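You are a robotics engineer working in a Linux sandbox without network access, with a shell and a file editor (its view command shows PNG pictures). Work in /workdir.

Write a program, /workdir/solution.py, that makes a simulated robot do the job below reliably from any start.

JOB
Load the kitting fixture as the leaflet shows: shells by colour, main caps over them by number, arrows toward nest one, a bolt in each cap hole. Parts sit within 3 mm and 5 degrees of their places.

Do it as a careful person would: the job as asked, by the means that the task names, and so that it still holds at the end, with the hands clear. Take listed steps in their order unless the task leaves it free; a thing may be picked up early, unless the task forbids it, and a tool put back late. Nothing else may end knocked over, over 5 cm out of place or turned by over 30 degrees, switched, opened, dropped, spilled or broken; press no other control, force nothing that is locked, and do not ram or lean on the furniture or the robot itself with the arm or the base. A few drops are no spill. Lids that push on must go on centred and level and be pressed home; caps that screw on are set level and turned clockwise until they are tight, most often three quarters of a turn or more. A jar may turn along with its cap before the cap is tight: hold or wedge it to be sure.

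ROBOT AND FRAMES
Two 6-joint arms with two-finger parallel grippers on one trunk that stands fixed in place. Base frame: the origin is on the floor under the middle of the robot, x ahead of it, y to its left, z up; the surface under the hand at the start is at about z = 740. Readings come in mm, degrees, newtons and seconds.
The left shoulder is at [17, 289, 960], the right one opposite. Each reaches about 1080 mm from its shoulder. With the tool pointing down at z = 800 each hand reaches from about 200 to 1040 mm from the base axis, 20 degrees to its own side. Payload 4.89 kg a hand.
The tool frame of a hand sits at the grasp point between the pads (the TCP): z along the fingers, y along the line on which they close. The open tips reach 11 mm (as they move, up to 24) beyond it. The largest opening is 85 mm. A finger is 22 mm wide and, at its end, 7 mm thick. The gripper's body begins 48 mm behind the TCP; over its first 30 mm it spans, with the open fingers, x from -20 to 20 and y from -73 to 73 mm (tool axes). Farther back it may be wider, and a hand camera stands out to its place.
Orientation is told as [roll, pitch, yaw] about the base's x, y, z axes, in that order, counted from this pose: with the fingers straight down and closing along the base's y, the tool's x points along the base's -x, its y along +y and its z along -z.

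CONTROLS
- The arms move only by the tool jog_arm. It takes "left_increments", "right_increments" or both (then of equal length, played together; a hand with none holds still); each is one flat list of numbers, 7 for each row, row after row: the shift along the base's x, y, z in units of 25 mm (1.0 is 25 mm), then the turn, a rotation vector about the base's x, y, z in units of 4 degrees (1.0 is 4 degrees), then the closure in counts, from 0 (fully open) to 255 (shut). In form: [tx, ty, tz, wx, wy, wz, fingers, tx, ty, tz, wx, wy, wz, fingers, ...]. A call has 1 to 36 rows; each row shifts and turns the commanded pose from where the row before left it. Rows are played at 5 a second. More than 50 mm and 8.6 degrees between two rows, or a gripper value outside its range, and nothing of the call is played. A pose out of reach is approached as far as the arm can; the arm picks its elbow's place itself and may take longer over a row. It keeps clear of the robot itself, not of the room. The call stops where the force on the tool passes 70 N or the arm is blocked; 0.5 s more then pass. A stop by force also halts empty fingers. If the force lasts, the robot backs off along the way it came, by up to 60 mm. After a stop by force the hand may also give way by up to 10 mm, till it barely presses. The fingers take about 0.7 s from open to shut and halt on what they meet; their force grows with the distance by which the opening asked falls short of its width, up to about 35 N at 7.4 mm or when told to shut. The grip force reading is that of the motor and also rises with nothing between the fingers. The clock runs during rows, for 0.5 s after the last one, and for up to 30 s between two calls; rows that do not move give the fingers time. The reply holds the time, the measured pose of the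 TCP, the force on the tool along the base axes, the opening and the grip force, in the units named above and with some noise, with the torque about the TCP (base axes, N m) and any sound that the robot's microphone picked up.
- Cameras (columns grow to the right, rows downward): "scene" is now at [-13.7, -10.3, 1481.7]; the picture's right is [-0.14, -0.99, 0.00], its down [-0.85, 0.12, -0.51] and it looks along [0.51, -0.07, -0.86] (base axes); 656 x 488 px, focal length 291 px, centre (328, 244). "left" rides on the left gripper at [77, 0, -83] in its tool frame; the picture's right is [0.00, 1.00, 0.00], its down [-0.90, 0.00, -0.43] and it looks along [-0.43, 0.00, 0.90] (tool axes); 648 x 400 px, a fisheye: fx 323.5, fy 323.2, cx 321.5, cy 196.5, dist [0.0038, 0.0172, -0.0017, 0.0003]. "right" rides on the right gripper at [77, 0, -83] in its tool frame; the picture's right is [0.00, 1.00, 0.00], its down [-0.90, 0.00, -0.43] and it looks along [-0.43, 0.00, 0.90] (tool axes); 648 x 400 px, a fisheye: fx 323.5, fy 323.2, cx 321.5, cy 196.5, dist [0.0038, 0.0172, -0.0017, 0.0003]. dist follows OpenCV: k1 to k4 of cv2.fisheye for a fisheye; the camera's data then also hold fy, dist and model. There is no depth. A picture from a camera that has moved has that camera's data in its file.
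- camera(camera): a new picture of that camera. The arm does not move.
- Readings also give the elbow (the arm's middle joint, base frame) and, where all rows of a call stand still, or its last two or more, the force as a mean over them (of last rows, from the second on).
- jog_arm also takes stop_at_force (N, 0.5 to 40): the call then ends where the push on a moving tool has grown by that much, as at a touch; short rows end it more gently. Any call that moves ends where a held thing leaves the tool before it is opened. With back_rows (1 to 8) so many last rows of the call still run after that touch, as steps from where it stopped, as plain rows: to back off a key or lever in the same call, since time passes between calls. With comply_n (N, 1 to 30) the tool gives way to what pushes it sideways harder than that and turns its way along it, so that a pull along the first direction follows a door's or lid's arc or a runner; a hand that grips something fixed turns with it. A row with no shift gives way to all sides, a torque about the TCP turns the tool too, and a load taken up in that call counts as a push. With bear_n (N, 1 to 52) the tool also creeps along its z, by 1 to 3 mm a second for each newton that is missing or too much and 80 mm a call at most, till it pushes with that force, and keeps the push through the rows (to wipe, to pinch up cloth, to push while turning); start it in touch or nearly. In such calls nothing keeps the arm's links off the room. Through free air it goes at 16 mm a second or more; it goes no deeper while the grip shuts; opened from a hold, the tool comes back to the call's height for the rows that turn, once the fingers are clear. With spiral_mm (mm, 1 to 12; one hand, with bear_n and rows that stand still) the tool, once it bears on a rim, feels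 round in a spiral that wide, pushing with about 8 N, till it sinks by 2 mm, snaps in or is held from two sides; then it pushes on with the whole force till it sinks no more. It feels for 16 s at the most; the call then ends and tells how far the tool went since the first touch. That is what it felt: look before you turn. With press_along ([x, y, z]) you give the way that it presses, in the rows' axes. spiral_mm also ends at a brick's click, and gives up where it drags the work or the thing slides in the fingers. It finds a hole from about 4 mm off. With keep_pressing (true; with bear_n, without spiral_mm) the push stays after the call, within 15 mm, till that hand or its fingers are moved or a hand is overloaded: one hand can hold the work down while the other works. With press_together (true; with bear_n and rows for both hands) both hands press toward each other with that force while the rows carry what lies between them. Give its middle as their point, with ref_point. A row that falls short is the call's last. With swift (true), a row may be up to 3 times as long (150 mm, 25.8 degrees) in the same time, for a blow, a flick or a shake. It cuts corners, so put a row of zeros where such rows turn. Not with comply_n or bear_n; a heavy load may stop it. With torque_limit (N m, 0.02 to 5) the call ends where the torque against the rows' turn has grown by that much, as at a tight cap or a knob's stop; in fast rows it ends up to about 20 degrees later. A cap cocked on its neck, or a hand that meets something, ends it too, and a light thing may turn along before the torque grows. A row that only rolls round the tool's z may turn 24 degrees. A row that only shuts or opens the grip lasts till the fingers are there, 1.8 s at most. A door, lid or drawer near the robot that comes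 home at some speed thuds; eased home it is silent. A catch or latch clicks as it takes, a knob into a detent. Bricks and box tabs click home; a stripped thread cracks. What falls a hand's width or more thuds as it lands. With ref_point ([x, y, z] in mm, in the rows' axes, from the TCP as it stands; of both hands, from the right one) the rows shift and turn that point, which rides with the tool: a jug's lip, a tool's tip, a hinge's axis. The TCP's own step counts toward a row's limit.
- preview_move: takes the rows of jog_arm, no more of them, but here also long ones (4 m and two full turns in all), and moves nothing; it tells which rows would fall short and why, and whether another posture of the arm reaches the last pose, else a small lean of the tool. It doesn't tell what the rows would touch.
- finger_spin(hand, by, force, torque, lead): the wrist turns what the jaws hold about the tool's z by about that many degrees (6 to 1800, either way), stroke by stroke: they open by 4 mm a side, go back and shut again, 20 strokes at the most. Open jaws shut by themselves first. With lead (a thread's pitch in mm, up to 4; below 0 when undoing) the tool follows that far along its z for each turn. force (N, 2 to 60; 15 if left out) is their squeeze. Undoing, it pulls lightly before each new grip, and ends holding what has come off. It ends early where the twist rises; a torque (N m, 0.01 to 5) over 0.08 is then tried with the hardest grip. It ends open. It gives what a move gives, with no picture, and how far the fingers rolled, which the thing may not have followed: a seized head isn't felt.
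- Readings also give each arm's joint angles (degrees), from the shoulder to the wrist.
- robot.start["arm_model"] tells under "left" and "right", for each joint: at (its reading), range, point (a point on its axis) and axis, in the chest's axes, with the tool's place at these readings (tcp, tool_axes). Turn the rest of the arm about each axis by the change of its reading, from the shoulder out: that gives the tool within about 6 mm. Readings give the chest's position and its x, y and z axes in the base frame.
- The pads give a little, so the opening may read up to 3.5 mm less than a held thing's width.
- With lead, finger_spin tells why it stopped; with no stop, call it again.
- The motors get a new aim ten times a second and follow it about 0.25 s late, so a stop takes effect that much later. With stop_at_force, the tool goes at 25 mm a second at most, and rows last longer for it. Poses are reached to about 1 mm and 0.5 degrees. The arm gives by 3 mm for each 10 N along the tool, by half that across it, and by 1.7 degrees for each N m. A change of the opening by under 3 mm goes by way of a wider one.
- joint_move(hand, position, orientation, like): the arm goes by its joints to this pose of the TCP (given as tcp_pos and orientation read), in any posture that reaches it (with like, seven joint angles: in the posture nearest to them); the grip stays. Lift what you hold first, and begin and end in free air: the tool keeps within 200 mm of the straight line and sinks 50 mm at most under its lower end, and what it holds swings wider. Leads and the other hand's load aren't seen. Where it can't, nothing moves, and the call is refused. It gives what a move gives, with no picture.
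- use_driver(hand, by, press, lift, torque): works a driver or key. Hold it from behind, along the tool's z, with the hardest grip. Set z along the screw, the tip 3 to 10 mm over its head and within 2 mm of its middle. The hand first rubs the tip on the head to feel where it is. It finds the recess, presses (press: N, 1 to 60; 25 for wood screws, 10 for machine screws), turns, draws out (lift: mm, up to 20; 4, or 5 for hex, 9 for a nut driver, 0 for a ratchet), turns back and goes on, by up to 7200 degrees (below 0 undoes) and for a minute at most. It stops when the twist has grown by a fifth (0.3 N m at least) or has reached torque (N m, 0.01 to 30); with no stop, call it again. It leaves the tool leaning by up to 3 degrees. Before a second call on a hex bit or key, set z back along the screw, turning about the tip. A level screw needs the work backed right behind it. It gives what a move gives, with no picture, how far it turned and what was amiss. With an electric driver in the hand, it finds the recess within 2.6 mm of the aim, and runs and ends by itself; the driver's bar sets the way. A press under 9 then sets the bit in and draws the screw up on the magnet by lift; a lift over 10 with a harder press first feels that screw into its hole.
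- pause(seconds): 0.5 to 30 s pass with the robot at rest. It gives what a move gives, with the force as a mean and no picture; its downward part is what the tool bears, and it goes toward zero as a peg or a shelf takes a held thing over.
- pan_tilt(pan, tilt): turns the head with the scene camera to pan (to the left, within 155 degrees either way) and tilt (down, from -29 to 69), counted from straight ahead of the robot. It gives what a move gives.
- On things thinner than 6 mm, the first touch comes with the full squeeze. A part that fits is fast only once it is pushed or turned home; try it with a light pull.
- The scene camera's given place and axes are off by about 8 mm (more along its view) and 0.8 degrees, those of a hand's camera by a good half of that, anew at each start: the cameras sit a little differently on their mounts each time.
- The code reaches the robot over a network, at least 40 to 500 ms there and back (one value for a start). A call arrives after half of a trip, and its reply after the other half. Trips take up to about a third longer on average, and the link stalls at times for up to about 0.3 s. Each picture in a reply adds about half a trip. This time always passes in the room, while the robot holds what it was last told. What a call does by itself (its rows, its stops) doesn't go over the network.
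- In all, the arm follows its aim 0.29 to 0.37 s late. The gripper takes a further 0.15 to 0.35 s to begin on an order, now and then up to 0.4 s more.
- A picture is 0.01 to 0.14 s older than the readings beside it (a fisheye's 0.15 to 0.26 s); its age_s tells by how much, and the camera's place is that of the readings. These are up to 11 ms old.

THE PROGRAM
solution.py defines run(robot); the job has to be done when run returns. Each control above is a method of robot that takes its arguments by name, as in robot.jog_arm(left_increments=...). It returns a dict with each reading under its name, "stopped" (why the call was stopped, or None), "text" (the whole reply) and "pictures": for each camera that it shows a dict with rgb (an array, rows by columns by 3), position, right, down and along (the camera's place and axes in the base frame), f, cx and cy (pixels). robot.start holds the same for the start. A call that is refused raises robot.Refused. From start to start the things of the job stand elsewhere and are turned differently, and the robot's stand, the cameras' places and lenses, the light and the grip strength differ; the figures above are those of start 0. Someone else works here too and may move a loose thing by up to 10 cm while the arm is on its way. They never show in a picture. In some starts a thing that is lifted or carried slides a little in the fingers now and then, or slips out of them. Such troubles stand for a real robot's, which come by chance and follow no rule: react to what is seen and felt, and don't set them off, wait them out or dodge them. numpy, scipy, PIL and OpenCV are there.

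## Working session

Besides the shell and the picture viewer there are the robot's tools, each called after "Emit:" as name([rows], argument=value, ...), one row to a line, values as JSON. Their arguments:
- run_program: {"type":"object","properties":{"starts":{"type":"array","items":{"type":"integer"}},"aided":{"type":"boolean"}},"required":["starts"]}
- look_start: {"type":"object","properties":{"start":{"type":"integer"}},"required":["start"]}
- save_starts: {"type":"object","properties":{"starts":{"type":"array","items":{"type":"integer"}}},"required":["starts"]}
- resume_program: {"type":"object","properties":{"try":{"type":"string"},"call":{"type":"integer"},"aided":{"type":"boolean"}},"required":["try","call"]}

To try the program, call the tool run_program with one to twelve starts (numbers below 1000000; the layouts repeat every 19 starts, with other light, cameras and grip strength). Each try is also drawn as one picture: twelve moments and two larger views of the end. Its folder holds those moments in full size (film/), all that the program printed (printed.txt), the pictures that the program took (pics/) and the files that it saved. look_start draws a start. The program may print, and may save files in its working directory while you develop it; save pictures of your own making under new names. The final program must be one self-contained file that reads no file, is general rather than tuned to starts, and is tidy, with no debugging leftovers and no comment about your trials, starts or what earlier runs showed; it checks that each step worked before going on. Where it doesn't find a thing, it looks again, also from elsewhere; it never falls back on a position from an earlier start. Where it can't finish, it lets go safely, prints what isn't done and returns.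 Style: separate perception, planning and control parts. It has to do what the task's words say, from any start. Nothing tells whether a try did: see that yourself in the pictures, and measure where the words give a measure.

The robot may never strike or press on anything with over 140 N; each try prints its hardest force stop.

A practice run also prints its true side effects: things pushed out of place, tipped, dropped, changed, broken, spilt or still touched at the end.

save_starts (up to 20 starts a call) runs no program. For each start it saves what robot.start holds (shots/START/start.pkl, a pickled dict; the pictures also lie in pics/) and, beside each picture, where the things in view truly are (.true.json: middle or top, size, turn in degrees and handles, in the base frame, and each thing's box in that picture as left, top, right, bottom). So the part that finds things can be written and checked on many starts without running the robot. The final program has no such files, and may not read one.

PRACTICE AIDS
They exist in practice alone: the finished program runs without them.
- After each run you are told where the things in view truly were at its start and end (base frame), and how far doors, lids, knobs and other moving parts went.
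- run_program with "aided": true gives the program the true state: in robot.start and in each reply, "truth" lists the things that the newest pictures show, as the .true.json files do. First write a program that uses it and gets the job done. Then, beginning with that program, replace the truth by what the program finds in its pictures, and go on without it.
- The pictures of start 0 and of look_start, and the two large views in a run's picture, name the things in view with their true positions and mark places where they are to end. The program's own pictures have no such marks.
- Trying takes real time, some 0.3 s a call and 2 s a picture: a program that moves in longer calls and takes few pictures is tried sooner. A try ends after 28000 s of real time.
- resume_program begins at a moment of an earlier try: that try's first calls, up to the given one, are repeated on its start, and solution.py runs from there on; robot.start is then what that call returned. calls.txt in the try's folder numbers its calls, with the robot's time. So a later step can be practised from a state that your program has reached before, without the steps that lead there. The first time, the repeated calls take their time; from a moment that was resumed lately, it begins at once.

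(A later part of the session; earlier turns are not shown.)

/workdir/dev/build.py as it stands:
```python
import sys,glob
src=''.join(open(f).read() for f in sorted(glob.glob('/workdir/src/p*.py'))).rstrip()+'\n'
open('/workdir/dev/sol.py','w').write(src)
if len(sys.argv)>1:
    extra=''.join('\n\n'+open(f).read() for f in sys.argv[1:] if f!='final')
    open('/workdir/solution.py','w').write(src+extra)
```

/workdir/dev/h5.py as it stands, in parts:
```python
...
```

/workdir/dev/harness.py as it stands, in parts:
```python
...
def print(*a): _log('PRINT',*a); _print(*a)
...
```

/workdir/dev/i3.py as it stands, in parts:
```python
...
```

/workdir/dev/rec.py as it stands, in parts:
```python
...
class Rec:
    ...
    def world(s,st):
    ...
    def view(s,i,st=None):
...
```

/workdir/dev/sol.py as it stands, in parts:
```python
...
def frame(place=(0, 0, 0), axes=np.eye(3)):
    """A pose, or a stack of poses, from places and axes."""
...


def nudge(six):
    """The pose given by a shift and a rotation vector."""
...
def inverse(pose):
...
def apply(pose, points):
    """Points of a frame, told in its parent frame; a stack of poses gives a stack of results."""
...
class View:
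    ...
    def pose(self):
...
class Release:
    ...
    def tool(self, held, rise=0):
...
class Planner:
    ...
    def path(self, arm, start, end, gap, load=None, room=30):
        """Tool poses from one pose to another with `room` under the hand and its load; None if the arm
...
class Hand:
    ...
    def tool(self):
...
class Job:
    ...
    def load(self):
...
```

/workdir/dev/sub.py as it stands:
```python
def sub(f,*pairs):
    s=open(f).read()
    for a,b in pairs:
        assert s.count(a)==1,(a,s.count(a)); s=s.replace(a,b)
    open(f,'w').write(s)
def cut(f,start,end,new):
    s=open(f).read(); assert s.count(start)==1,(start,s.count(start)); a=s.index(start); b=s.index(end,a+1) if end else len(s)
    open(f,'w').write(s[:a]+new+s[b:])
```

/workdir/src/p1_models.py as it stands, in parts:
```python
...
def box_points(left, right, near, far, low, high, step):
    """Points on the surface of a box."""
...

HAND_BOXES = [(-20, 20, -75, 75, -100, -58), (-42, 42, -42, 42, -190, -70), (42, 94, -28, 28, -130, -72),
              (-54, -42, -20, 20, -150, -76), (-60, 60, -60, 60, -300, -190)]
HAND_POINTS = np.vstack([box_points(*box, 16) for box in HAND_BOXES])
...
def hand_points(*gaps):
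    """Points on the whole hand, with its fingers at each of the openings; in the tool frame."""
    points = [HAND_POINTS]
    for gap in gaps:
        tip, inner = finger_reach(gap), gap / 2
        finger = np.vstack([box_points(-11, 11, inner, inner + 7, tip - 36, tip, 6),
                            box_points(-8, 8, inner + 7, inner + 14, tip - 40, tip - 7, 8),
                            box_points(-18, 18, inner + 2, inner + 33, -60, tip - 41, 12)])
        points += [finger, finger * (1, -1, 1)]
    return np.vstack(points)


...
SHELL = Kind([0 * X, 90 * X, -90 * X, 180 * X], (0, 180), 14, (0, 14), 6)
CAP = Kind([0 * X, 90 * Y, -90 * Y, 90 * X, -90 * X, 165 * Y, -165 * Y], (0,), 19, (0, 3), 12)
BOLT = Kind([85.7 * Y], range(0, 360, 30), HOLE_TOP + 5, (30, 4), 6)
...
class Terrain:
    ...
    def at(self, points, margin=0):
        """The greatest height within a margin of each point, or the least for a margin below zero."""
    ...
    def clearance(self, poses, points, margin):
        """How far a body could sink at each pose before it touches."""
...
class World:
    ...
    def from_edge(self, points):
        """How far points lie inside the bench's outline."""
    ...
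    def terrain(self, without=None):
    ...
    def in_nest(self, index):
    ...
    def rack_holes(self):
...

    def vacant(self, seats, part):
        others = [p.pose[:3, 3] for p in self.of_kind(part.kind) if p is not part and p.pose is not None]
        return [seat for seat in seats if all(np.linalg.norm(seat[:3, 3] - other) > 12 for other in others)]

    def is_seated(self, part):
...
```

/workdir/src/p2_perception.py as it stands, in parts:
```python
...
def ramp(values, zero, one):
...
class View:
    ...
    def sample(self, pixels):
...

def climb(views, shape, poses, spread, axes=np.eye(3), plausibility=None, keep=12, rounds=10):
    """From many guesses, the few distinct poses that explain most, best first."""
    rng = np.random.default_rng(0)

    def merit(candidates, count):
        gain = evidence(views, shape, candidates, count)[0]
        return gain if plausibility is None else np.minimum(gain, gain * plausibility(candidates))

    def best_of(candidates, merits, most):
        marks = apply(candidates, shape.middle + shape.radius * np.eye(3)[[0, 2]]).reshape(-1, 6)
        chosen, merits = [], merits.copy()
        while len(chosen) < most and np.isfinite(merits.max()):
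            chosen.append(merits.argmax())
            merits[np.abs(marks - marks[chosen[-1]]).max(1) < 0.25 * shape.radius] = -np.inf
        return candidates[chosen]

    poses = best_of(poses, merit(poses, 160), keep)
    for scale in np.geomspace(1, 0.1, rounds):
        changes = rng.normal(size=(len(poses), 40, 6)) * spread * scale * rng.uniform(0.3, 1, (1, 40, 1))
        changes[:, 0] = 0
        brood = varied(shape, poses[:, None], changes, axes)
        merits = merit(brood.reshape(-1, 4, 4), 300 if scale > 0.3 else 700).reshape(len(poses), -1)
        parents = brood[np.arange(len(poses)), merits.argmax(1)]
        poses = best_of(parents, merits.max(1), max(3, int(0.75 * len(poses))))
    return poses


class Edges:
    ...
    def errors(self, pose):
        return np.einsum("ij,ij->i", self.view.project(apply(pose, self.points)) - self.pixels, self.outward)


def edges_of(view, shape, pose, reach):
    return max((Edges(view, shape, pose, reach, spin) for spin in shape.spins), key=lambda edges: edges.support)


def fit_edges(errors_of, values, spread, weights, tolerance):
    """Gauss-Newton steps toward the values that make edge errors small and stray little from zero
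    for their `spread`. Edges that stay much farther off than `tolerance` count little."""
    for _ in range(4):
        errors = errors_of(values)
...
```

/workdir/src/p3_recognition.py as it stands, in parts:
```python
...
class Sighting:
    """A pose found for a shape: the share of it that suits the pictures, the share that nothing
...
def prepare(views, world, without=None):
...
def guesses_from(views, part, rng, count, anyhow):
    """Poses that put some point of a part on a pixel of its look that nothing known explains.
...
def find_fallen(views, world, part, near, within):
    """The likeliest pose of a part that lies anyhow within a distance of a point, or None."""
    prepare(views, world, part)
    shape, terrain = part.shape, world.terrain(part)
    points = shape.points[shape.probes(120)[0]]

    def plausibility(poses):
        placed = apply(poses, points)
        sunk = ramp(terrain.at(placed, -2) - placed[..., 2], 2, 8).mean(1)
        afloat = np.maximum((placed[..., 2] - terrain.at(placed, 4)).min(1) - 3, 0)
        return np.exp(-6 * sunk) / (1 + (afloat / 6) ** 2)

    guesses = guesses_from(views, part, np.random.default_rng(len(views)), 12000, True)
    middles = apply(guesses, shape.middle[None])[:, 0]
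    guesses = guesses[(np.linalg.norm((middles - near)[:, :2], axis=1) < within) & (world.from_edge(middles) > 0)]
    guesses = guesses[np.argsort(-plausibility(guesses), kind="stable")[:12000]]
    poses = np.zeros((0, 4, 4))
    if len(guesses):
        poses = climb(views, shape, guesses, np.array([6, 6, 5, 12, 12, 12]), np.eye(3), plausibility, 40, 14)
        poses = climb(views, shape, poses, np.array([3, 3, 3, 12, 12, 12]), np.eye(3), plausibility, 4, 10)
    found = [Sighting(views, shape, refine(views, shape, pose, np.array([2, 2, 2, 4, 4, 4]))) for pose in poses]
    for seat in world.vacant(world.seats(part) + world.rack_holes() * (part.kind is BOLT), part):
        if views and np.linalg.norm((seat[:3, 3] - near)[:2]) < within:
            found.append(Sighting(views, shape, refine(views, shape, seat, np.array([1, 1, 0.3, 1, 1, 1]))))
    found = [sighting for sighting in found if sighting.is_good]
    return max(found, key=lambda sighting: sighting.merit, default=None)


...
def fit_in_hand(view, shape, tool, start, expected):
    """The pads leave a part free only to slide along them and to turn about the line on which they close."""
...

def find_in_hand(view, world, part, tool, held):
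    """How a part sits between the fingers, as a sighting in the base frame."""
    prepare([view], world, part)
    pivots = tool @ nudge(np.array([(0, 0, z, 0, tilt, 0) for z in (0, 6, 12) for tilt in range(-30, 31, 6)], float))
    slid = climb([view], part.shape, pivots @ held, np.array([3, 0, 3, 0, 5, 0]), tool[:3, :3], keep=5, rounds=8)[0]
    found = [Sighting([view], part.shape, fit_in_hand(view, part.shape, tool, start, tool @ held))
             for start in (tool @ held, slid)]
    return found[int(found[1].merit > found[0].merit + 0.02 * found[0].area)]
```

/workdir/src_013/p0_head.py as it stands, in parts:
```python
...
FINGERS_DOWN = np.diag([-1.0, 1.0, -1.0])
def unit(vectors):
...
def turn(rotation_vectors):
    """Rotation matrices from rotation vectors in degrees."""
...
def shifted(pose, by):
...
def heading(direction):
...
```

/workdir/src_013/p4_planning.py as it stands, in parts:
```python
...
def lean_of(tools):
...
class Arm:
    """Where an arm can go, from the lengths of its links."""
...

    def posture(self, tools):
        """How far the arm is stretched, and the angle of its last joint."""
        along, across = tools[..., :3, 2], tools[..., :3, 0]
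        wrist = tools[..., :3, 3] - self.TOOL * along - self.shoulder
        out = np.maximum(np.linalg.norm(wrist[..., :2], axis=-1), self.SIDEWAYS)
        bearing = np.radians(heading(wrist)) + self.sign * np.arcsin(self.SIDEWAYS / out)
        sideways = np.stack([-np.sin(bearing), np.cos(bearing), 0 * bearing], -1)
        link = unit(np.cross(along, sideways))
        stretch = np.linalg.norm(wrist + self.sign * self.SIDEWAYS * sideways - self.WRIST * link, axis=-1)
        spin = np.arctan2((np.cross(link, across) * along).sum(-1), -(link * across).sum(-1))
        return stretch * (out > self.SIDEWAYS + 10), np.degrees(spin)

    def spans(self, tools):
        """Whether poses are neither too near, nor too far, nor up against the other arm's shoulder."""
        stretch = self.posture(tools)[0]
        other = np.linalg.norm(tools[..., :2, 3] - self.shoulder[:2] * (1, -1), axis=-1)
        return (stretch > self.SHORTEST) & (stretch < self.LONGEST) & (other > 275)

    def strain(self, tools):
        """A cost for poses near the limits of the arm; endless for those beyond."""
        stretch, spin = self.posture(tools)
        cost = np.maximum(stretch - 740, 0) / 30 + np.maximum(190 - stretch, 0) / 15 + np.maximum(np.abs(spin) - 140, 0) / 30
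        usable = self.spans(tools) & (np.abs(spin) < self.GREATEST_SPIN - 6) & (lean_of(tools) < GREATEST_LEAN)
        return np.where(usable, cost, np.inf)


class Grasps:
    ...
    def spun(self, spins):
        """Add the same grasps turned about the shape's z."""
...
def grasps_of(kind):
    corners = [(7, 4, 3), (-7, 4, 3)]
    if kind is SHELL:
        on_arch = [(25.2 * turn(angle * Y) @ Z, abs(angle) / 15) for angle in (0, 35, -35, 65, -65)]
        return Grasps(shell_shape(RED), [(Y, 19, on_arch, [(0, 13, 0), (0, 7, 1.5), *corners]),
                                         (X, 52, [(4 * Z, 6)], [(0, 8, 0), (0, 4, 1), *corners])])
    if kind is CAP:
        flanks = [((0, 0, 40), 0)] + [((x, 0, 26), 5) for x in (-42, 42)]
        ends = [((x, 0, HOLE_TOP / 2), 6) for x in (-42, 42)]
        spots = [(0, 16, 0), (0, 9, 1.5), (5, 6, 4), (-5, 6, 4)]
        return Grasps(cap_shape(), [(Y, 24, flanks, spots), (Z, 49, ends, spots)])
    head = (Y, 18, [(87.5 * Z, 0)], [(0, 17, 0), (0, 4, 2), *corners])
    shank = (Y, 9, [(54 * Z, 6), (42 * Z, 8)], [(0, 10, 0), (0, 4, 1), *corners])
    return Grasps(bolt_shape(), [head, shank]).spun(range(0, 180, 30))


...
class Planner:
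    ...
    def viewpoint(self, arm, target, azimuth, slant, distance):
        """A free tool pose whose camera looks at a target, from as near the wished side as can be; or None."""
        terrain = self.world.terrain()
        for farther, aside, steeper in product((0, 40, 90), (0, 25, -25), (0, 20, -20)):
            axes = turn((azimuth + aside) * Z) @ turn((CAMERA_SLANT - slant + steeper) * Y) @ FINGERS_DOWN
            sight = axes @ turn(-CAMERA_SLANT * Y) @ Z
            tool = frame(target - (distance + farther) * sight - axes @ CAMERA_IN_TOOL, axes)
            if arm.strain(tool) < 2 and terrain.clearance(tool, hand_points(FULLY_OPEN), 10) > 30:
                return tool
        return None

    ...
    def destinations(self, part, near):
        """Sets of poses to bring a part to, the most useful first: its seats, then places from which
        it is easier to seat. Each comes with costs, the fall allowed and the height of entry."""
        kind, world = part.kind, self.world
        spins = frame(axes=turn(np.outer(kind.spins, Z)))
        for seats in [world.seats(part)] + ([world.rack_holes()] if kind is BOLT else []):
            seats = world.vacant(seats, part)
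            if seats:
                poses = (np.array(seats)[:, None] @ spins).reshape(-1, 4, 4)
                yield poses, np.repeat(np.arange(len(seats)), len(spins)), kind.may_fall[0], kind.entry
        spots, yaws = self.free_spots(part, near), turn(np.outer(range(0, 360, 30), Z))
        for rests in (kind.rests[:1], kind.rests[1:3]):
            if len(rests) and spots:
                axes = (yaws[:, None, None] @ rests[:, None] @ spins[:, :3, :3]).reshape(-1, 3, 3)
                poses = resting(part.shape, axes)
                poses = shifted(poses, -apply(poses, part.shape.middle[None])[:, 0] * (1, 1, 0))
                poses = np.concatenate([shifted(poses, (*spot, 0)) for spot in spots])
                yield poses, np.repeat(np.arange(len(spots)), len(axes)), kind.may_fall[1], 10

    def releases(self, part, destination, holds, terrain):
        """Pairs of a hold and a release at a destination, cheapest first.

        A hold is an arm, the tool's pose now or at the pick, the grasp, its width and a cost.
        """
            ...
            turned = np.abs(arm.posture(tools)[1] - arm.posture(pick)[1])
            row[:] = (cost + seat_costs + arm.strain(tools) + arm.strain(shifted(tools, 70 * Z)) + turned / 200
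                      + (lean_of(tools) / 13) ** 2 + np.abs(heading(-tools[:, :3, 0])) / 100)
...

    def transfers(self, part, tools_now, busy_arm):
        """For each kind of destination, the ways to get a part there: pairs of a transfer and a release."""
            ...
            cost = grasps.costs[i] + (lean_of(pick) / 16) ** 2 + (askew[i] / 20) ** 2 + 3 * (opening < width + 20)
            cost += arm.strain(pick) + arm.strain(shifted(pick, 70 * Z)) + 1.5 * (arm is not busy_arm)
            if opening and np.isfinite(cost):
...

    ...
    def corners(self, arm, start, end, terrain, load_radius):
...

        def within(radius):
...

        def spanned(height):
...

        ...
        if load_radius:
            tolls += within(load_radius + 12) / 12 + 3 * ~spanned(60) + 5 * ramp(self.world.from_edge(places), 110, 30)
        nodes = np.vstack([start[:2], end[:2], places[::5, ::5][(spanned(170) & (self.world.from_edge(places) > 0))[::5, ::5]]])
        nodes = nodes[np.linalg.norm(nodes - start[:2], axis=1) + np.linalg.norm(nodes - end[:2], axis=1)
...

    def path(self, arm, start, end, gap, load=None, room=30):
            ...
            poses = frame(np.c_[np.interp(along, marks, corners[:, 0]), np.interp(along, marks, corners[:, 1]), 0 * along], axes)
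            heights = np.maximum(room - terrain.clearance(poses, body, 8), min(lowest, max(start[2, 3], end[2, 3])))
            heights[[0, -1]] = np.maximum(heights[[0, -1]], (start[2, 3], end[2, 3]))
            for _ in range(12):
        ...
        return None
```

```bash
cd /workdir && python - <<'E'
import sys; sys.path.insert(0,'dev')
from sub import *
sub('src/p2_perception.py',
('''def climb(views, shape, poses, spread, axes=np.eye(3), plausibility=None, keep=12, rounds=10):
    """From many guesses, the few distinct poses that explain most, best first."""''',
'''def climb(views, shape, poses, spread, axes=np.eye(3), weigh=None, keep=12, rounds=10):
    """From many guesses, the few distinct poses that explain most, best first.

    `weigh` may turn poses and the pixels that they explain into a better measure.
    """'''),
("return gain if plausibility is None else np.minimum(gain, gain * plausibility(candidates))","return gain if weigh is None else weigh(candidates, gain)"),
('''self.pixels, self.outward)


''','''self.pixels, self.outward)

    def share_at(self, poses):
        """For poses near this one, the share of the edges that has a change of colour across it."""
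        relative = (inverse(self.view.pose) @ poses).astype(np.float32)
        pixels = self.view.pixels(apply(relative, self.points[::2].astype(np.float32)))
        outside, inside = (self.view.sample(pixels + way * self.outward[::2]) for way in (1.2, -1.2))
        return ramp(np.abs(outside - inside).mean(2), 0.02, 0.1) @ self.lengths[::2] / (self.lengths[::2].sum() + 1)


'''))
sub('src/p3_recognition.py',
('''    guesses = guesses_from(views, part, np.random.default_rng(len(views)), 12000, True)''','''    def weigh(poses, gains):
        return np.minimum(gains, gains * plausibility(poses))

    guesses = guesses_from(views, part, np.random.default_rng(len(views)), 12000, True)'''),
("np.eye(3), plausibility, 40, 14)","weigh=weigh, keep=40, rounds=14)"),("np.eye(3), plausibility, 4, 10)","weigh=weigh, keep=4)"))
cut('src/p3_recognition.py','def find_in_hand(',None,'''def find_in_hand(view, world, part, tool, held):
    """How a part sits between the fingers, as a sighting in the base frame."""
    prepare([view], world, part)
    shape, expected = part.shape, tool @ held
    steady = Sighting([view], shape, fit_in_hand(view, shape, tool, expected, expected))
    edges = edges_of(view, shape, steady.pose, 2)
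    if not len(edges.points):
        return steady
    slides = product(np.arange(-9, 9.1, 1.5), [0], np.arange(-9, 12.1, 1.5), [0], np.arange(-24, 24.1, 1.5), [0])
    pads = tool @ frame(12 * Z)
    guesses = pads @ nudge(np.array(list(slides))) @ inverse(pads) @ steady.pose
    starts = climb([view], shape, guesses, np.array([1.5, 0, 1.5, 0, 2, 0]), tool[:3, :3], keep=5, rounds=6,
                   weigh=lambda poses, gains: gains + steady.area * edges.share_at(poses))
    slid = max((Sighting([view], shape, fit_in_hand(view, shape, tool, start, start)) for start in starts[:2]),
               key=lambda sighting: sighting.merit)
    return slid if slid.merit > steady.merit + 0.015 * steady.area else steady


''')
E
python dev/build.py; python dev/i3.py 013_start0 013_start3 013_start5
```

```text
0 78 true [ 2.1  1.6 54.4] err [-0.3 -0.9  0.5] tilt 1.7 2 s0.94 a0.60 e0.77 0.7s
0 79 true [ 2.   0.8 54.8] err [-0.5 -0.1  0.3] tilt 3.6 3 s0.94 a0.27 e0.76 0.7s
0 83 true [ 0.8  0.7 49.6] err [-1.2 -0.8  0. ] tilt 1.1 2 s0.95 a0.10 e0.75 0.7s
0 84 true [ 0.2  0.2 49.6] err [-0.6 -0.2  0.2] tilt 1.7 2 s0.97 a0.11 e0.75 0.7s
0 88 true [ 0.5 -0.1 49.7] err [-0.7 -0.3  0.4] tilt 0.5 0 s0.95 a0.12 e0.74 0.6s
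0 89 true [ 0.7 -0.1 49.6] err [-1.  -0.2  0.7] tilt 0.4 1 s0.96 a0.11 e0.72 0.6s
0 93 true [ 0.7  0.7 47.9] err [-1.  -0.2 -0.1] tilt 1.0 1 s0.93 a0.57 e0.73 0.6s
0 94 true [ 0.6  1.2 47.8] err [-0.9 -0.8  0.1] tilt 1.3 1 s0.96 a0.15 e0.74 0.7s
0 106 true [ 1.8  0.  47.6] err [-1.2 -0.6  0.8] tilt 2.6 3 s0.95 a0.60 e0.77 0.7s
0 107 true [ 1.1 -0.7 47.8] err [-0.4 -0.2  0.4] tilt 0.3 0 s0.95 a0.18 e0.77 0.7s
0 111 true [ 0.5 -0.4 47.9] err [-1.2 -0.2 -0.1] tilt 0.5 1 s0.96 a0.61 e0.74 0.7s
0 112 true [-0.1 -0.1 46.8] err [ 0.  -0.9  0.4] tilt 3.0 3 s0.96 a0.35 e0.69 0.7s
0 113 true [ 0.2 -0.5 46.8] err [-0.4 -0.3  0.6] tilt 2.8 3 s0.96 a0.33 e0.69 0.7s
0 114 true [ 0.3 -0.4 46.9] err [-0.6 -0.5  0.6] tilt 2.0 3 s0.96 a0.33 e0.69 0.7s
0 115 true [ 1.4 -0.8 46.1] err [-0.9  0.1  0.6] tilt 2.2 3 s0.96 a0.32 e0.69 0.5s
0 116 true [ 0.3  0.  45.8] err [ 0.2 -0.8  0.6] tilt 0.2 1 s0.96 a0.27 e0.72 0.7s
0 117 true [ 2.  -0.5 45.5] err [ 0.7 -0.6  0.3] tilt 2.5 2 s0.97 a0.25 e0.71 0.5s
0 118 true [ 2.1 -0.3 45.4] err [-0.7 -0.6  0.8] tilt 0.5 1 s0.97 a0.24 e0.72 0.6s
3 78 true [-0.6  0.4 48.5] err [-0.3  0.2  0.4] tilt 1.5 2 s0.97 a0.63 e0.75 0.5s
3 79 true [-1.5  0.8 48.6] err [ 0.7 -0.3  0.9] tilt 4.4 5 s0.98 a0.58 e0.76 0.6s
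3 83 true [-1.6  1.6 48.7] err [ 0.3 -0.7  0.3] tilt 1.1 2 s0.97 a0.36 e0.76 0.6s
3 84 true [-1.4  1.  48.2] err [ 0.2 -0.4  0.5] tilt 3.5 4 s0.98 a0.57 e0.77 0.6s
3 85 true [-1.7  1.3 47.9] err [ 0.6 -0.7  0.4] tilt 3.9 4 s0.98 a0.58 e0.74 0.6s
3 86 true [-1.1  1.  47.7] err [-0.  -0.   0.8] tilt 3.2 4 s0.98 a0.57 e0.75 0.5s
3 87 true [-1.1  1.1 47.5] err [ 0.3 -0.2  0.6] tilt 3.6 3 s0.98 a0.56 e0.74 0.5s
3 88 true [-1.2  1.5 47.1] err [-0.  -0.6  0.9] tilt 3.1 3 s0.98 a0.57 e0.74 0.5s
3 89 true [-0.2  0.7 46.6] err [-0.6 -0.   1.8] tilt 4.3 5 s0.98 a0.56 e0.76 0.5s
3 90 true [-0.2  1.2 46.6] err [-0.8 -0.7  1.7] tilt 3.2 4 s0.98 a0.55 e0.77 0.5s
5 78 true [-2.4  0.6 50.7] err [ 0.4  0.1 -0.6] tilt 0.5 1 s0.97 a0.62 e0.76 0.5s
5 79 true [-1.7  0.2 50.7] err [ 0.2  0.4 -0. ] tilt 3.9 3 s0.97 a0.57 e0.72 0.5s
5 80 true [-2.2 -1.1 47.1] err [0.2 0.8 0.6] tilt 2.5 3 s0.98 a0.54 e0.75 0.5s
5 81 true [-1.9 -0.4 47.4] err [0.1 0.2 0.6] tilt 0.6 1 s0.97 a0.50 e0.75 0.5s
5 82 true [-1.8 -0.4 43.5] err [-0.6  0.7  0.9] tilt 1.3 1 s0.97 a0.40 e0.75 0.6s
5 83 true [-2.  -0.7 43.2] err [-1.   0.9  1.6] tilt 13.4 13 s0.97 a0.11 e0.76 0.5s
5 84 true [-1.1 -0.1 39.5] err [-0.7  0.5  0.9] tilt 10.9 10 s0.97 a0.12 e0.79 0.6s
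5 85 true [-0.6  0.2 39.2] err [-0.9  0.2  1.1] tilt 10.9 10 s0.97 a0.12 e0.79 0.5s
5 89 true [-0.4 -0.5 48.3] err [ 0.5  0.8 -0.5] tilt 0.0 1 s0.97 a0.53 e0.73 0.5s
5 90 true [-0.1 -0.5 48.2] err [-0.5  0.5  0.7] tilt 0.3 1 s0.98 a0.34 e0.76 0.4s
5 94 true [-0.9  0.5 48.4] err [ 0.4  0.3 -0.4] tilt 0.8 1 s0.97 a0.57 e0.75 0.5s
5 95 true [-0.9 -0.3 48.3] err [-0.4  1.   0.6] tilt 0.3 0 s0.97 a0.13 e0.77 0.5s
5 99 true [-1.5  0.3 47.1] err [-0.1 -0.   0.9] tilt 0.3 1 s0.97 a0.62 e0.77 0.5s
5 100 true [-0.9  0.4 46.8] err [-1.   0.4  1.7] tilt 4.4 5 s0.98 a0.10 e0.77 0.5s
5 101 true [-1.2  0.4 43.6] err [-0.   0.7  0.8] tilt 4.7 5 s0.98 a0.09 e0.73 0.5s
5 102 true [-0.4  0.6 43.7] err [-1.3  0.8  1.3] tilt 5.3 6 s0.98 a0.09 e0.74 0.5s
5 103 true [ 1.8  1.2 39.4] err [0.2 0.  0.4] tilt 10.5 11 s0.97 a0.09 e0.78 0.5s
5 104 true [ 2.8  0.8 38.6] err [-1.   0.1  1.1] tilt 10.0 11 s0.97 a0.09 e0.77 0.5s
5 105 true [ 1.   0.2 36.9] err [-0.9  0.8  1.2] tilt 8.9 9 s0.98 a0.10 e0.77 0.9s
5 106 true [ 0.7  0.3 37.2] err [-0.2  0.8  0.9] tilt 8.6 9 s0.98 a0.09 e0.79 0.9s
```

```bash
cd /workdir && python dev/h5.py 013_start0 013_start3 013_start5; grep -n -B3 -A3 "left the tool\|slipped" runs/01[0-3]*/log.txt | cut -c1-220 | head -50
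```

```text
013_start0 F [ 485.21 -100.41]
   ('left', 'cap', 'far') 9 [-0.02 -0.13 -0.14  0.75] [0.45 0.31 0.17]
   ('left', 'cap', 'find_in_hand') 8 [ 0.56 -0.57 -0.87  0.75] [0.44 0.38 0.56]
   ('left', 'cap', 'near') 3 [ 0.18 -0.    0.05  0.66] [0.32 0.46 0.  ]
   ('right', 'bolt', 'far') 19 [-0.17 -0.23 -0.32  0.7 ] [0.39 0.45 0.33]
   ('right', 'bolt', 'find_in_hand') 12 [-0.68 -0.44  0.54  0.74] [1.21 0.28 0.61]
   ('right', 'cap', 'far') 12 [ 0.12 -0.39 -0.13  0.65] [0.28 0.43 0.16]
   ('right', 'shell', 'far') 8 [-0.03 -0.51 -0.27  0.95] [0.3  0.26 0.03]
   ('right', 'shell', 'find_in_hand') 8 [-0.01 -0.24 -0.19  0.87] [0.44 0.29 0.25]
   ('right', 'shell', 'near') 4 [ 0.19 -0.29 -0.25  0.93] [0.35 0.29 0.  ]
013_start3 F [584.31  99.8 ]
   ('left', 'bolt', 'far') 11 [-0.31 -0.57 -0.67  0.77] [0.79 0.52 0.26]
   ('left', 'bolt', 'find_in_hand') 4 [-0.26 -0.37  1.08  0.76] [0.23 0.35 0.57]
   ('left', 'cap', 'far') 17 [ 0.79 -0.33 -0.05  0.74] [0.48 0.51 0.15]
   ('left', 'cap', 'find_in_hand') 8 [ 1.93 -0.23 -1.04  0.68] [0.36 0.33 0.21]
   ('left', 'cap', 'near') 4 [0.32 0.32 0.05 0.66] [0.45 0.54 0.  ]
   ('left', 'shell', 'far') 11 [ 0.77 -0.24 -0.28  0.9 ] [0.41 0.41 0.04]
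   ('left', 'shell', 'find_in_hand') 8 [ 1.24 -0.06 -0.46  0.84] [0.37 0.3  0.5 ]
   ('left', 'shell', 'near') 1 [ 0.73 -0.47 -0.25  0.8 ] [0. 0. 0.]
013_start5 F [584.64 -49.31]
   ('left', 'cap', 'far') 8 [ 0.21  0.25 -0.11  0.71] [0.36 0.22 0.16]
   ('left', 'cap', 'find_in_hand') 8 [ 0.97  0.62 -0.89  0.64] [0.38 0.22 0.22]
   ('left', 'cap', 'near') 4 [-0.05  0.4   0.05  0.62] [0.47 0.31 0.  ]
   ('right', 'bolt', 'far') 11 [ 0.79  0.26 -0.46  0.69] [0.28 0.25 0.1 ]
   ('right', 'bolt', 'find_in_hand') 6 [0.26 0.5  0.53 0.75] [1.23 0.33 0.98]
   ('right', 'cap', 'far') 14 [ 0.58  0.13 -0.22  0.77] [0.24 0.28 0.18]
   ('right', 'shell', 'far') 12 [ 0.69  0.36 -0.28  0.92] [0.34 0.27 0.05]
   ('right', 'shell', 'find_in_hand') 8 [ 0.97  0.59 -0.44  0.87] [0.31 0.22 0.33]
runs/011_start0/log.txt-109- 362.8    track cap 5 [58] [356.3 348.6 740.7  -0.2   0.5  73.1] suits 0.72 adds 0.38 area 28311 d [-0.1  0.2  0.7 -0.4  0.2 -0. ]  0.1s
runs/011_start0/log.txt-110- 365.6    close 24 23.8 34.9 call 228
runs/011_start0/log.txt-111- 365.6    release [   0. -186.   34.    0.    0.    0.] tool [ 485.6 -286.3  822.5    0.2    0. ] fall 0.0 n 96 0.2s
runs/011_start0/log.txt:112: 365.6    !call 230 jog_arm stopped in row 20 (right hand): the held thing left the tool; the commanded pose is now the measured one None [] [325.1, 43.5, 803.9] F [-0.1, 0.1, 0.0] gap 0.0
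runs/011_start0/log.txt:113: 370.4 PRINT cap 5: it slipped out of the fingers
runs/011_start0/log.txt-114- 370.4    LOST cap 5 in note_drop [324.9  43.4 784.1]
runs/011_start0/log.txt-115- 390.8    find_fallen cap 5 [59, 60, 61] [329.3 105.2 739.6   0.3   0.1  48.5] suits 0.80 adds 0.44 area 14345   2.7s
runs/011_start0/log.txt-116- 416.1    find_fallen cap 5 [62, 63, 64] [329.5 105.  740.2  -0.3   0.   48.5] suits 0.79 adds 0.41 area 41731   2.7s
--
runs/013_start0/log.txt-221- 616.8    track bolt [97] [ 537.4 -419.2  747.6   -1.2   -1.     1.5] s0.76 a0.31 e0.48 n3983 d [ 1.1 -0.4  0.   0.6  0.4  1.5] TRUE d=[ 1.6 -1.2  0.1] yaw=-22.0 tilt=0 0.1s
runs/013_start0/log.txt-222- 619.5    close 18 20.4 misreading [-5.1  3.  -4.4  3.1  5.3 -0. ] 34.9 call 407
runs/013_start0/log.txt-223- 619.5    release [  43.5 -186.3   34.     0.     0.    30. ] tool [ 526.1 -286.7  868.8    0.8    0. ] fall 0.0 n 18 0.1s
runs/013_start0/log.txt:224: 619.5    !call 409 jog_arm stopped in row 4 (right hand): the held thing left the tool; the commanded pose  None [] [534.0, -414.9, 893.4] F [0.2, -0.3, 0.2] gap 0.0
runs/013_start0/log.txt:225: 621.8 PRINT bolt: it slipped out of the fingers
runs/013_start0/log.txt-226- 621.8    LOST bolt in note_drop [ 536.9 -417.4  844.3]
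runs/013_start0/log.txt-227- 641.1    find_fallen bolt [98, 99, 100] [ 536.  -417.9  747.8   -1.2    1.    -0.1] s0.80 a0.31 e0.58 n2330  TRUE d=[ 0.8 -1.  -0.7] yaw=-21.0 tilt=2 3.3s
runs/013_start0/log.txt-228- 666.1    find_fallen bolt [101, 102, 103] [ 536.9 -416.1  747.8    0.4   -0.2   -0. ] s0.78 a0.31 e0.45 n6050  TRUE d=[ 0.8 -0.5 -0.7] yaw=-21.0 tilt=2 2.5s
```

```bash
cd /workdir && for s in 0 3 5; do echo == $s; tail -n 22 runs/013_start$s/log.txt | cut -c1-200 | uniq -f1 | head -12; grep -n "find_fallen" runs/013_start$s/log.txt | cut -c1-220 | tail -4; done
```

```text
== 0
 890.5 transfer bolt call 534 None 0.6s
 890.5 PRINT bolt: no way to grip it was found
 890.5 transfer bolt call 534 None 0.6s
 890.5 PRINT bolt: no way to grip it was found
 890.5 transfer bolt call 534 None 0.6s
 890.5 PRINT bolt: no way to grip it was found
 890.5 transfer bolt call 534 None 0.6s
 890.5 PRINT bolt: no way to grip it was found
 890.5 transfer bolt call 534 None 0.6s
 890.5 PRINT bolt: no way to grip it was found
 890.5 transfer bolt call 534 None 0.6s
 890.5 PRINT bolt: no way to grip it was found
227: 641.1    find_fallen bolt [98, 99, 100] [ 536.  -417.9  747.8   -1.2    1.    -0.1] s0.80 a0.31 e0.58 n2330  TRUE d=[ 0.8 -1.  -0.7] yaw=-21.0 tilt=2 3.3s
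228: 666.1    find_fallen bolt [101, 102, 103] [ 536.9 -416.1  747.8    0.4   -0.2   -0. ] s0.78 a0.31 e0.45 n6050  TRUE d=[ 0.8 -0.5 -0.7] yaw=-21.0 tilt=2 2.5s
284: 855.9    find_fallen bolt [119, 120, 121] [434.1  65.2 807.6 -11.2 101.2  -5.4] s0.93 a0.08 e0.32 n2300   2.9s
285: 883.3    find_fallen bolt [122, 123, 124] [ 534.5    7.2  797.3  110.8  -31.  -109.9] s0.91 a0.08 e0.25 n4477   2.4s
== 3
 902.9    LOST bolt in pick_up [761.7 197.  747.8]
 902.9 PRINT bolt: the fingers met something on the way down
 925.9    find_fallen bolt [119, 120, 121] [806.4 210.5 744.3  80.8 -47.4 -67.2] s0.80 a0.44 e0.83 n2501  TRUE d=[-1.  -0.1 -0.9] yaw=-76.0 tilt=86 3.2s
 951.1    find_fallen bolt [122, 123, 124] [ 806.5  210.6  744.4  112.3   13.1 -119.8] s0.81 a0.47 e0.75 n7344  TRUE d=[-0.8 -0.1 -0.1] yaw=-76.0 tilt=86 2.3s
 951.1 transfer bolt call 512 ('left', '[ 759.   195.9  767.4   40.7 -162.9]', 9, 29) 0.8s
 969.4    track bolt [125] [ 806.3  210.6  743.6  112.6   16.8 -122.9] s0.90 a0.56 e0.81 n2516 d [-0.2  0.2 -0.2 -0.2  0.7 -0.1] TRUE d=[-1.1  0.1 -0.3] yaw=-76.0 tilt=86 0.1s
 971.2    settle [ 0.9 -0.1  0. ]
 973.6    feel [1.2 0.2 5. ] F [0.2, 0.1, -1.0]
 973.6    LOST bolt in pick_up [761.9 197.1 747.7]
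 973.6 PRINT bolt: the fingers met something on the way down
 996.7    find_fallen bolt [126, 127, 128] [ 806.4  210.5  744.7  116.9   29.3 -127.9] s0.81 a0.45 e0.83 n2511  TRUE d=[-1.  -0.  -0.5] yaw=-76.0 tilt=86 3.0s
1021.6    find_fallen bolt [129, 130, 131] [ 806.3  210.7  744.5  112.9   15.3 -121.1] s0.82 a0.48 e0.74 n7428  TRUE d=[-1.   0.  -0.1] yaw=-76.0 tilt=86 1.9s
259: 996.7    find_fallen bolt [126, 127, 128] [ 806.4  210.5  744.7  116.9   29.3 -127.9] s0.81 a0.45 e0.83 n2511  TRUE d=[-1.  -0.  -0.5] yaw=-76.0 tilt=86 3.0s
260:1021.6    find_fallen bolt [129, 130, 131] [ 806.3  210.7  744.5  112.9   15.3 -121.1] s0.82 a0.48 e0.74 n7428  TRUE d=[-1.   0.  -0.1] yaw=-76.0 tilt=86 1.9s
267:1067.7    find_fallen bolt [133, 134, 135] [ 806.4  210.5  744.6  118.    35.3 -130.7] s0.81 a0.44 e0.83 n2509  TRUE d=[-1.  -0.  -0.7] yaw=-76.0 tilt=86 2.7s
268:1092.3    find_fallen bolt [136, 137, 138] [ 806.5  210.5  744.6  106.1   -4.8 -108. ] s0.83 a0.49 e0.76 n7307  TRUE d=[-0.8 -0.   0.2] yaw=-76.0 tilt=86 2.0s
== 5
 870.3 transfer bolt call 468 None 0.6s
 870.3 PRINT bolt: no way to grip it was found
 872.2 transfer bolt call 469 None 0.6s
 872.2 PRINT bolt: no way to grip it was found
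 874.2 transfer bolt call 470 None 0.6s
 874.2 PRINT bolt: no way to grip it was found
 874.2 transfer bolt call 470 None 0.6s
 874.2 PRINT bolt: no way to grip it was found
 874.2 transfer bolt call 470 None 0.6s
 874.2 PRINT bolt: no way to grip it was found
 874.2 transfer bolt call 470 None 0.6s
 874.2 PRINT bolt: no way to grip it was found
271: 836.8    find_fallen bolt [107, 108, 109] [746.4  11.6 742.8  76.4  53.6 -79.8] s0.67 a0.31 e0.83 n1859  TRUE d=[-0.5  0.9 -0. ] yaw=166.0 tilt=86 3.0s
272: 863.4    find_fallen bolt [110, 111, 112] [ 745.7   11.6  744.3   64.9   79.5 -100.6] s0.77 a0.43 e0.78 n7065  TRUE d=[-0.6  0.7 -0. ] yaw=166.0 tilt=86 1.9s
```

```bash
cd /workdir && sed -n '250,266p' runs/013_start3/log.txt | cut -c1-250; grep "fixed" runs/013_start[35]/log.txt; python dev/rec.py 013_start3 122 123 124 125; ls runs/013_start3 runs/013_start3/film
```

```text
 902.9 PRINT bolt: the fingers met something on the way down
 925.9    find_fallen bolt [119, 120, 121] [806.4 210.5 744.3  80.8 -47.4 -67.2] s0.80 a0.44 e0.83 n2501  TRUE d=[-1.  -0.1 -0.9] yaw=-76.0 tilt=86 3.2s
 951.1    find_fallen bolt [122, 123, 124] [ 806.5  210.6  744.4  112.3   13.1 -119.8] s0.81 a0.47 e0.75 n7344  TRUE d=[-0.8 -0.1 -0.1] yaw=-76.0 tilt=86 2.3s
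 951.1 transfer bolt call 512 ('left', '[ 759.   195.9  767.4   40.7 -162.9]', 9, 29) 0.8s
 969.4    track bolt [125] [ 806.3  210.6  743.6  112.6   16.8 -122.9] s0.90 a0.56 e0.81 n2516 d [-0.2  0.2 -0.2 -0.2  0.7 -0.1] TRUE d=[-1.1  0.1 -0.3] yaw=-76.0 tilt=86 0.1s
 971.2    settle [ 0.9 -0.1  0. ]
 973.6    feel [1.2 0.2 5. ] F [0.2, 0.1, -1.0]
 973.6    LOST bolt in pick_up [761.9 197.1 747.7]
 973.6 PRINT bolt: the fingers met something on the way down
 996.7    find_fallen bolt [126, 127, 128] [ 806.4  210.5  744.7  116.9   29.3 -127.9] s0.81 a0.45 e0.83 n2511  TRUE d=[-1.  -0.  -0.5] yaw=-76.0 tilt=86 3.0s
1021.6    find_fallen bolt [129, 130, 131] [ 806.3  210.7  744.5  112.9   15.3 -121.1] s0.82 a0.48 e0.74 n7428  TRUE d=[-1.   0.  -0.1] yaw=-76.0 tilt=86 1.9s
1021.6 transfer bolt call 541 ('left', '[ 758.8  196.   767.5   40.7 -162.9]', 9, 29) 0.6s
1039.3    track bolt [132] [ 806.   210.5  744.2  113.3   16.9 -122.2] s0.89 a0.56 e0.81 n2525 d [-0.3 -0.1 -0.2 -0.1  0.  -0.1] TRUE d=[-1.3 -0.  -0.3] yaw=-76.0 tilt=86 0.1s
1042.5    settle [-0.3  0.2  0.3]
1044.6    feel [1.8 0.2 7.2] F [-0.3, -1.2, 0.1]
1044.6    LOST bolt in pick_up [761.7 197.  747.7]
1044.6 PRINT bolt: the fingers met something on the way down
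runs/013_start3/log.txt: 109.5 fixed rack [ -60.2 -345.5    0.     0.     0.    -0. ]
runs/013_start3/log.txt: 109.5 fixed leaflet [208.8  -9.8   0.   -0.    0.   -8.5]
runs/013_start5/log.txt: 115.6 fixed rack [ -60.4 -345.7   -0.     0.     0.    -0. ]
runs/013_start5/log.txt: 115.6 fixed leaflet [181.3  33.6   0.    0.    0.  -16.9]
runs/013_start3:
calls.txt
film
film.png
log.txt
pics
printed.txt
rec.pkl
solution.py

runs/013_start3/film:
00_0s.png
01_35s.png
02_84s.png
03_128s.png
04_179s.png
05_257s.png
06_359s.png
07_495s.png
08_704s.png
09_827s.png
10_974s.png
11_1102s.png
```

View /workdir/v/a.png

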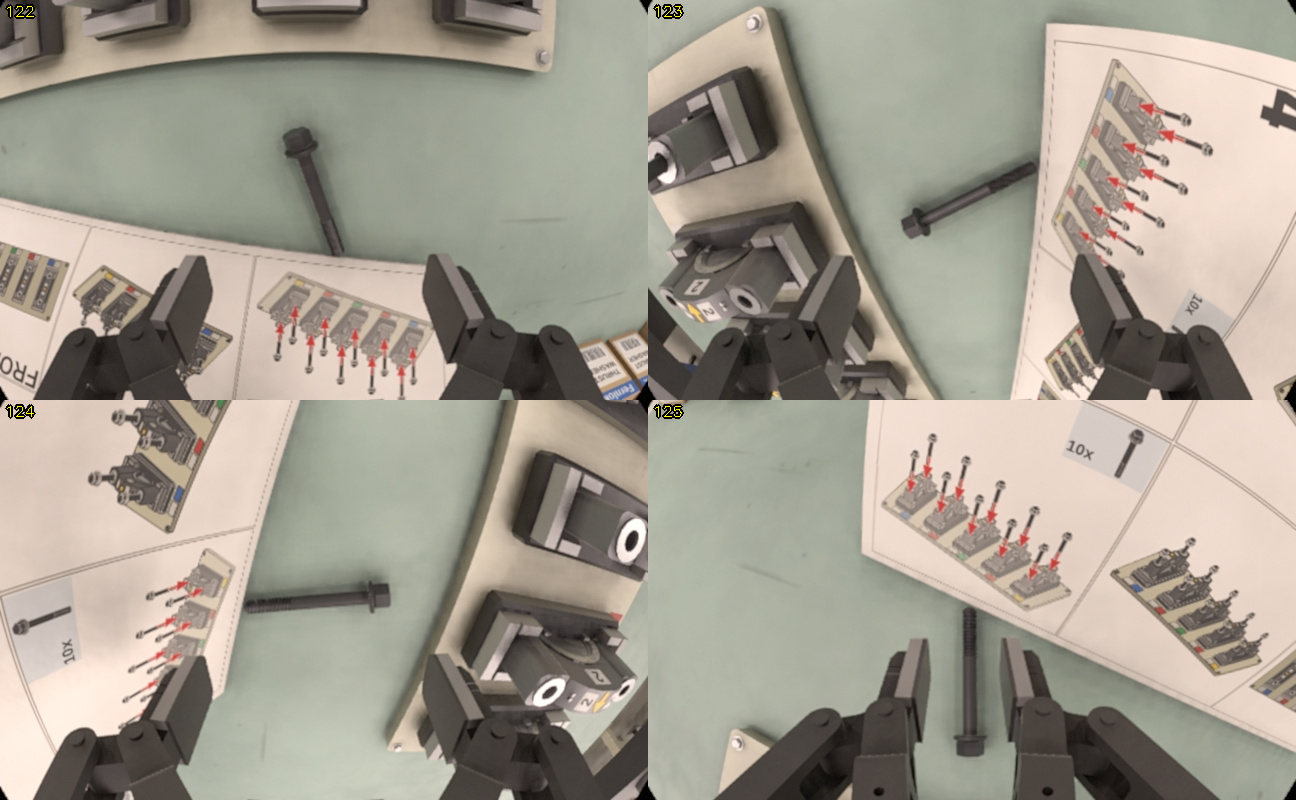

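View /workdir/runs/013_start3/film/10_974s.png

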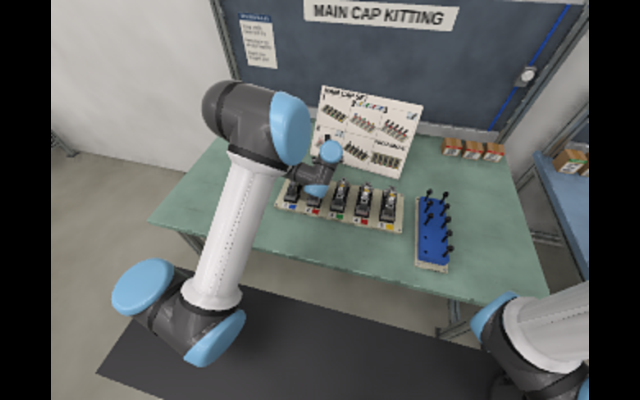

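```bash
cd /workdir && python - <<'E'
import sys; sys.path.insert(0,'dev')
from sub import *
cut('src/p4_planning.py','    def posture(self, tools):','    def spans(','''    def wrist(self, tools):
        """The middle of the wrist, the way along its middle link, and the way from there to the forearm."""
        middle = tools[..., :3, 3] - self.TOOL * tools[..., :3, 2]
        out = np.maximum(np.linalg.norm((middle - self.shoulder)[..., :2], axis=-1), self.SIDEWAYS)
        bearing = np.radians(heading(middle - self.shoulder)) + self.sign * np.arcsin(self.SIDEWAYS / out)
        sideways = np.stack([-np.sin(bearing), np.cos(bearing), 0 * bearing], -1)
        return middle, unit(np.cross(sideways, tools[..., :3, 2])), self.sign * sideways

    def posture(self, tools):
        """How far the arm is stretched, and the angle of its last joint."""
        middle, link, sideways = self.wrist(tools)
        along, across = tools[..., :3, 2], tools[..., :3, 0]
        stretch = np.linalg.norm(middle + self.WRIST * link + self.SIDEWAYS * sideways - self.shoulder, axis=-1)
        spin = np.arctan2((np.cross(across, link) * along).sum(-1), (link * across).sum(-1))
        outside = np.linalg.norm((middle - self.shoulder)[..., :2], axis=-1) > self.SIDEWAYS + 10
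        return stretch * outside, np.degrees(spin)

    def wrist_room(self, tools, terrain):
        """How far the wrist's housings could sink before they touch."""
        middle, link, sideways = self.wrist(tools)
        balls = np.array([middle + back * link + aside * sideways
                          for back, aside in ((60, 0), (125, 0), (self.WRIST, 70), (self.WRIST, 140))])
        return (balls[..., 2] - terrain.at(balls, 44)).min(0) - 54

''')
sub('src/p4_planning.py',
("    def strain(self, tools):","    def strain(self, tools, terrain):"),
("        return np.where(usable, cost, np.inf)","        return np.where(usable & (self.wrist_room(tools, terrain) > 8), cost, np.inf)"),
("if arm.strain(tool) < 2 and","if arm.strain(tool, terrain) < 2 and"),
("arm.strain(tools) + arm.strain(shifted(tools, 70 * Z)) + turned / 200","arm.strain(tools, terrain) + arm.strain(shifted(tools, 70 * Z), terrain) + turned / 200"),
("cost += arm.strain(pick) + arm.strain(shifted(pick, 70 * Z))","cost += arm.strain(pick, terrain) + arm.strain(shifted(pick, 70 * Z), terrain)"),
("            heights = np.maximum(room - terrain.clearance(poses, body, 8), min(lowest, max(start[2, 3], end[2, 3])))\n",
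 "            heights = room - np.minimum(terrain.clearance(poses, body, 8), arm.wrist_room(poses, terrain))\n            heights = np.maximum(heights, min(lowest, max(start[2, 3], end[2, 3])))\n"))
E
python dev/build.py
cat > dev/i4.py <<'E'
from rec import *
import importlib.util
st=pickle.load(open('shots/0/start.pkl','rb'))
old={}; exec(''.join(open(f'src_013/{f}').read() for f in ('p0_head.py','p1_models.py','p4_planning.py')),old)
rng=np.random.default_rng(0); T=frame(rng.uniform((300,-400,760),(700,400,900),(50,3)),turn(rng.normal(size=(50,3))*(20,20,60))@FINGERS_DOWN)
for s in ('left','right'): print(np.abs(np.array(Arm(s,st).posture(T))-old['Arm'](s,st).posture(T)).max())
r=Rec('013_start3'); v=r.view(125); w=r.world(v.state)
p=[p for p in w.parts if p.kind is BOLT and p.pose is not None and p.pose[0,3]>790][0]
print(Arm('left',st).wrist_room(frame((759,195.9,767.4),v.tool[:3,:3]),w.terrain(p)))
for n,i in (('013_start3',125),('013_start5',None)):
    r=Rec(n); w=r.world(r.end if i is None else r.views[i][6]); p=[p for p in w.parts if p.kind is BOLT and p.pose is not None and p.pose[2,2]<.5][0]
    print(p.pose[:3,3],p.pose[:3,2])
    arms=[Arm(s,st) for s in ('left','right')]; pl=Planner(w,arms)
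    for opts in pl.transfers(p,{a.side:a.parked for a in arms},arms[0]):
        o=list(islice(opts,400)); print(len(o),[(a.arm.side,a.pick[:3,3].round(),lean_of(a.pick).round(),heading(-a.pick[:3,0]).round(),a.width,a.opening) for a,b in o[:1]])
E
python dev/i4.py
```

```text
1.1368683772161603e-13
2.2737367544323206e-13
-1.612099442139538
[806.52 210.56 744.4 ] [-0.95 -0.29  0.07]
0 []
0 []
400 [('left', array([725., 185., 771.]), np.float64(4.0), np.float64(17.0), np.int64(18), np.int64(38))]
[745.7   11.64 744.29] [-0.24 -0.97  0.08]
0 []
0 []
0 []
```

```bash
cd /workdir && python - <<'E'
import sys; sys.path.insert(0,'dev')
from sub import *
sub('src/p4_planning.py',("44)).min(0) - 54","44)).min(0) - 58"),
("spun(range(0, 180, 30))","spun((0, 12, 30, 60, 90, 120, 150, 168))"),
("            tolls += within(load_radius + 12) / 12 + 3 * ~spanned(60) + 5 * ramp(self.world.from_edge(places), 110, 30)\n",
 "            tolls += within(load_radius + 12) / 12 + 3 * (within(170) > 200) + 3 * ~spanned(60)\n            tolls += 5 * ramp(self.world.from_edge(places), 110, 30)\n"),
('''        for seats in [world.seats(part)] + ([world.rack_holes()] if kind is BOLT else []):
            seats = world.vacant(seats, part)
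            if seats:''','''        for seats in [world.ready_seats(part)] + ([world.rack_holes()] if kind is BOLT else []):
            seats = world.vacant(seats, part)
            if seats:'''))
sub('src/p1_models.py',
('''HAND_BOXES = [(-20, 20, -75, 75, -100, -58), (-42, 42, -42, 42, -190, -70), (42, 94, -28, 28, -130, -72),
              (-54, -42, -20, 20, -150, -76), (-60, 60, -60, 60, -300, -190)]''',
'''HAND_BOXES = [(-42, 42, -42, 42, -190, -70), (42, 94, -28, 28, -130, -72), (-54, -42, -20, 20, -150, -76),
              (-60, 60, -60, 60, -300, -190)]'''),
("box_points(-18, 18, inner + 2, inner + 33, -60, tip - 41, 12)])","box_points(-18, 18, inner + 2, inner + 33, -60, tip - 41, 12),\n                            box_points(-20, 20, 0, min(inner + 56, 75), -100, -58, 16)])"),
('''    def vacant(self''','''    def ready_seats(self, part):
        """The seats that a part may go to now; a cap has to wait for the shell under it."""
        if part.kind is CAP and not any(p.kind is SHELL and self.is_seated(p) for p in self.in_nest(part.label - 1)):
            return []
        return self.seats(part)

    def vacant(self'''))
E
python dev/build.py; python dev/i4.py
```

```text
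1.1368683772161603e-13
2.2737367544323206e-13
-5.612099442139538
[806.52 210.56 744.4 ] [-0.95 -0.29  0.07]
0 []
0 []
400 [('left', array([725., 185., 771.]), np.float64(4.0), np.float64(17.0), np.int64(18), np.int64(38))]
[745.7   11.64 744.29] [-0.24 -0.97  0.08]
0 []
0 []
400 [('left', array([733., -39., 769.]), np.float64(5.0), np.float64(-104.0), np.int64(9), np.int64(19))]
```

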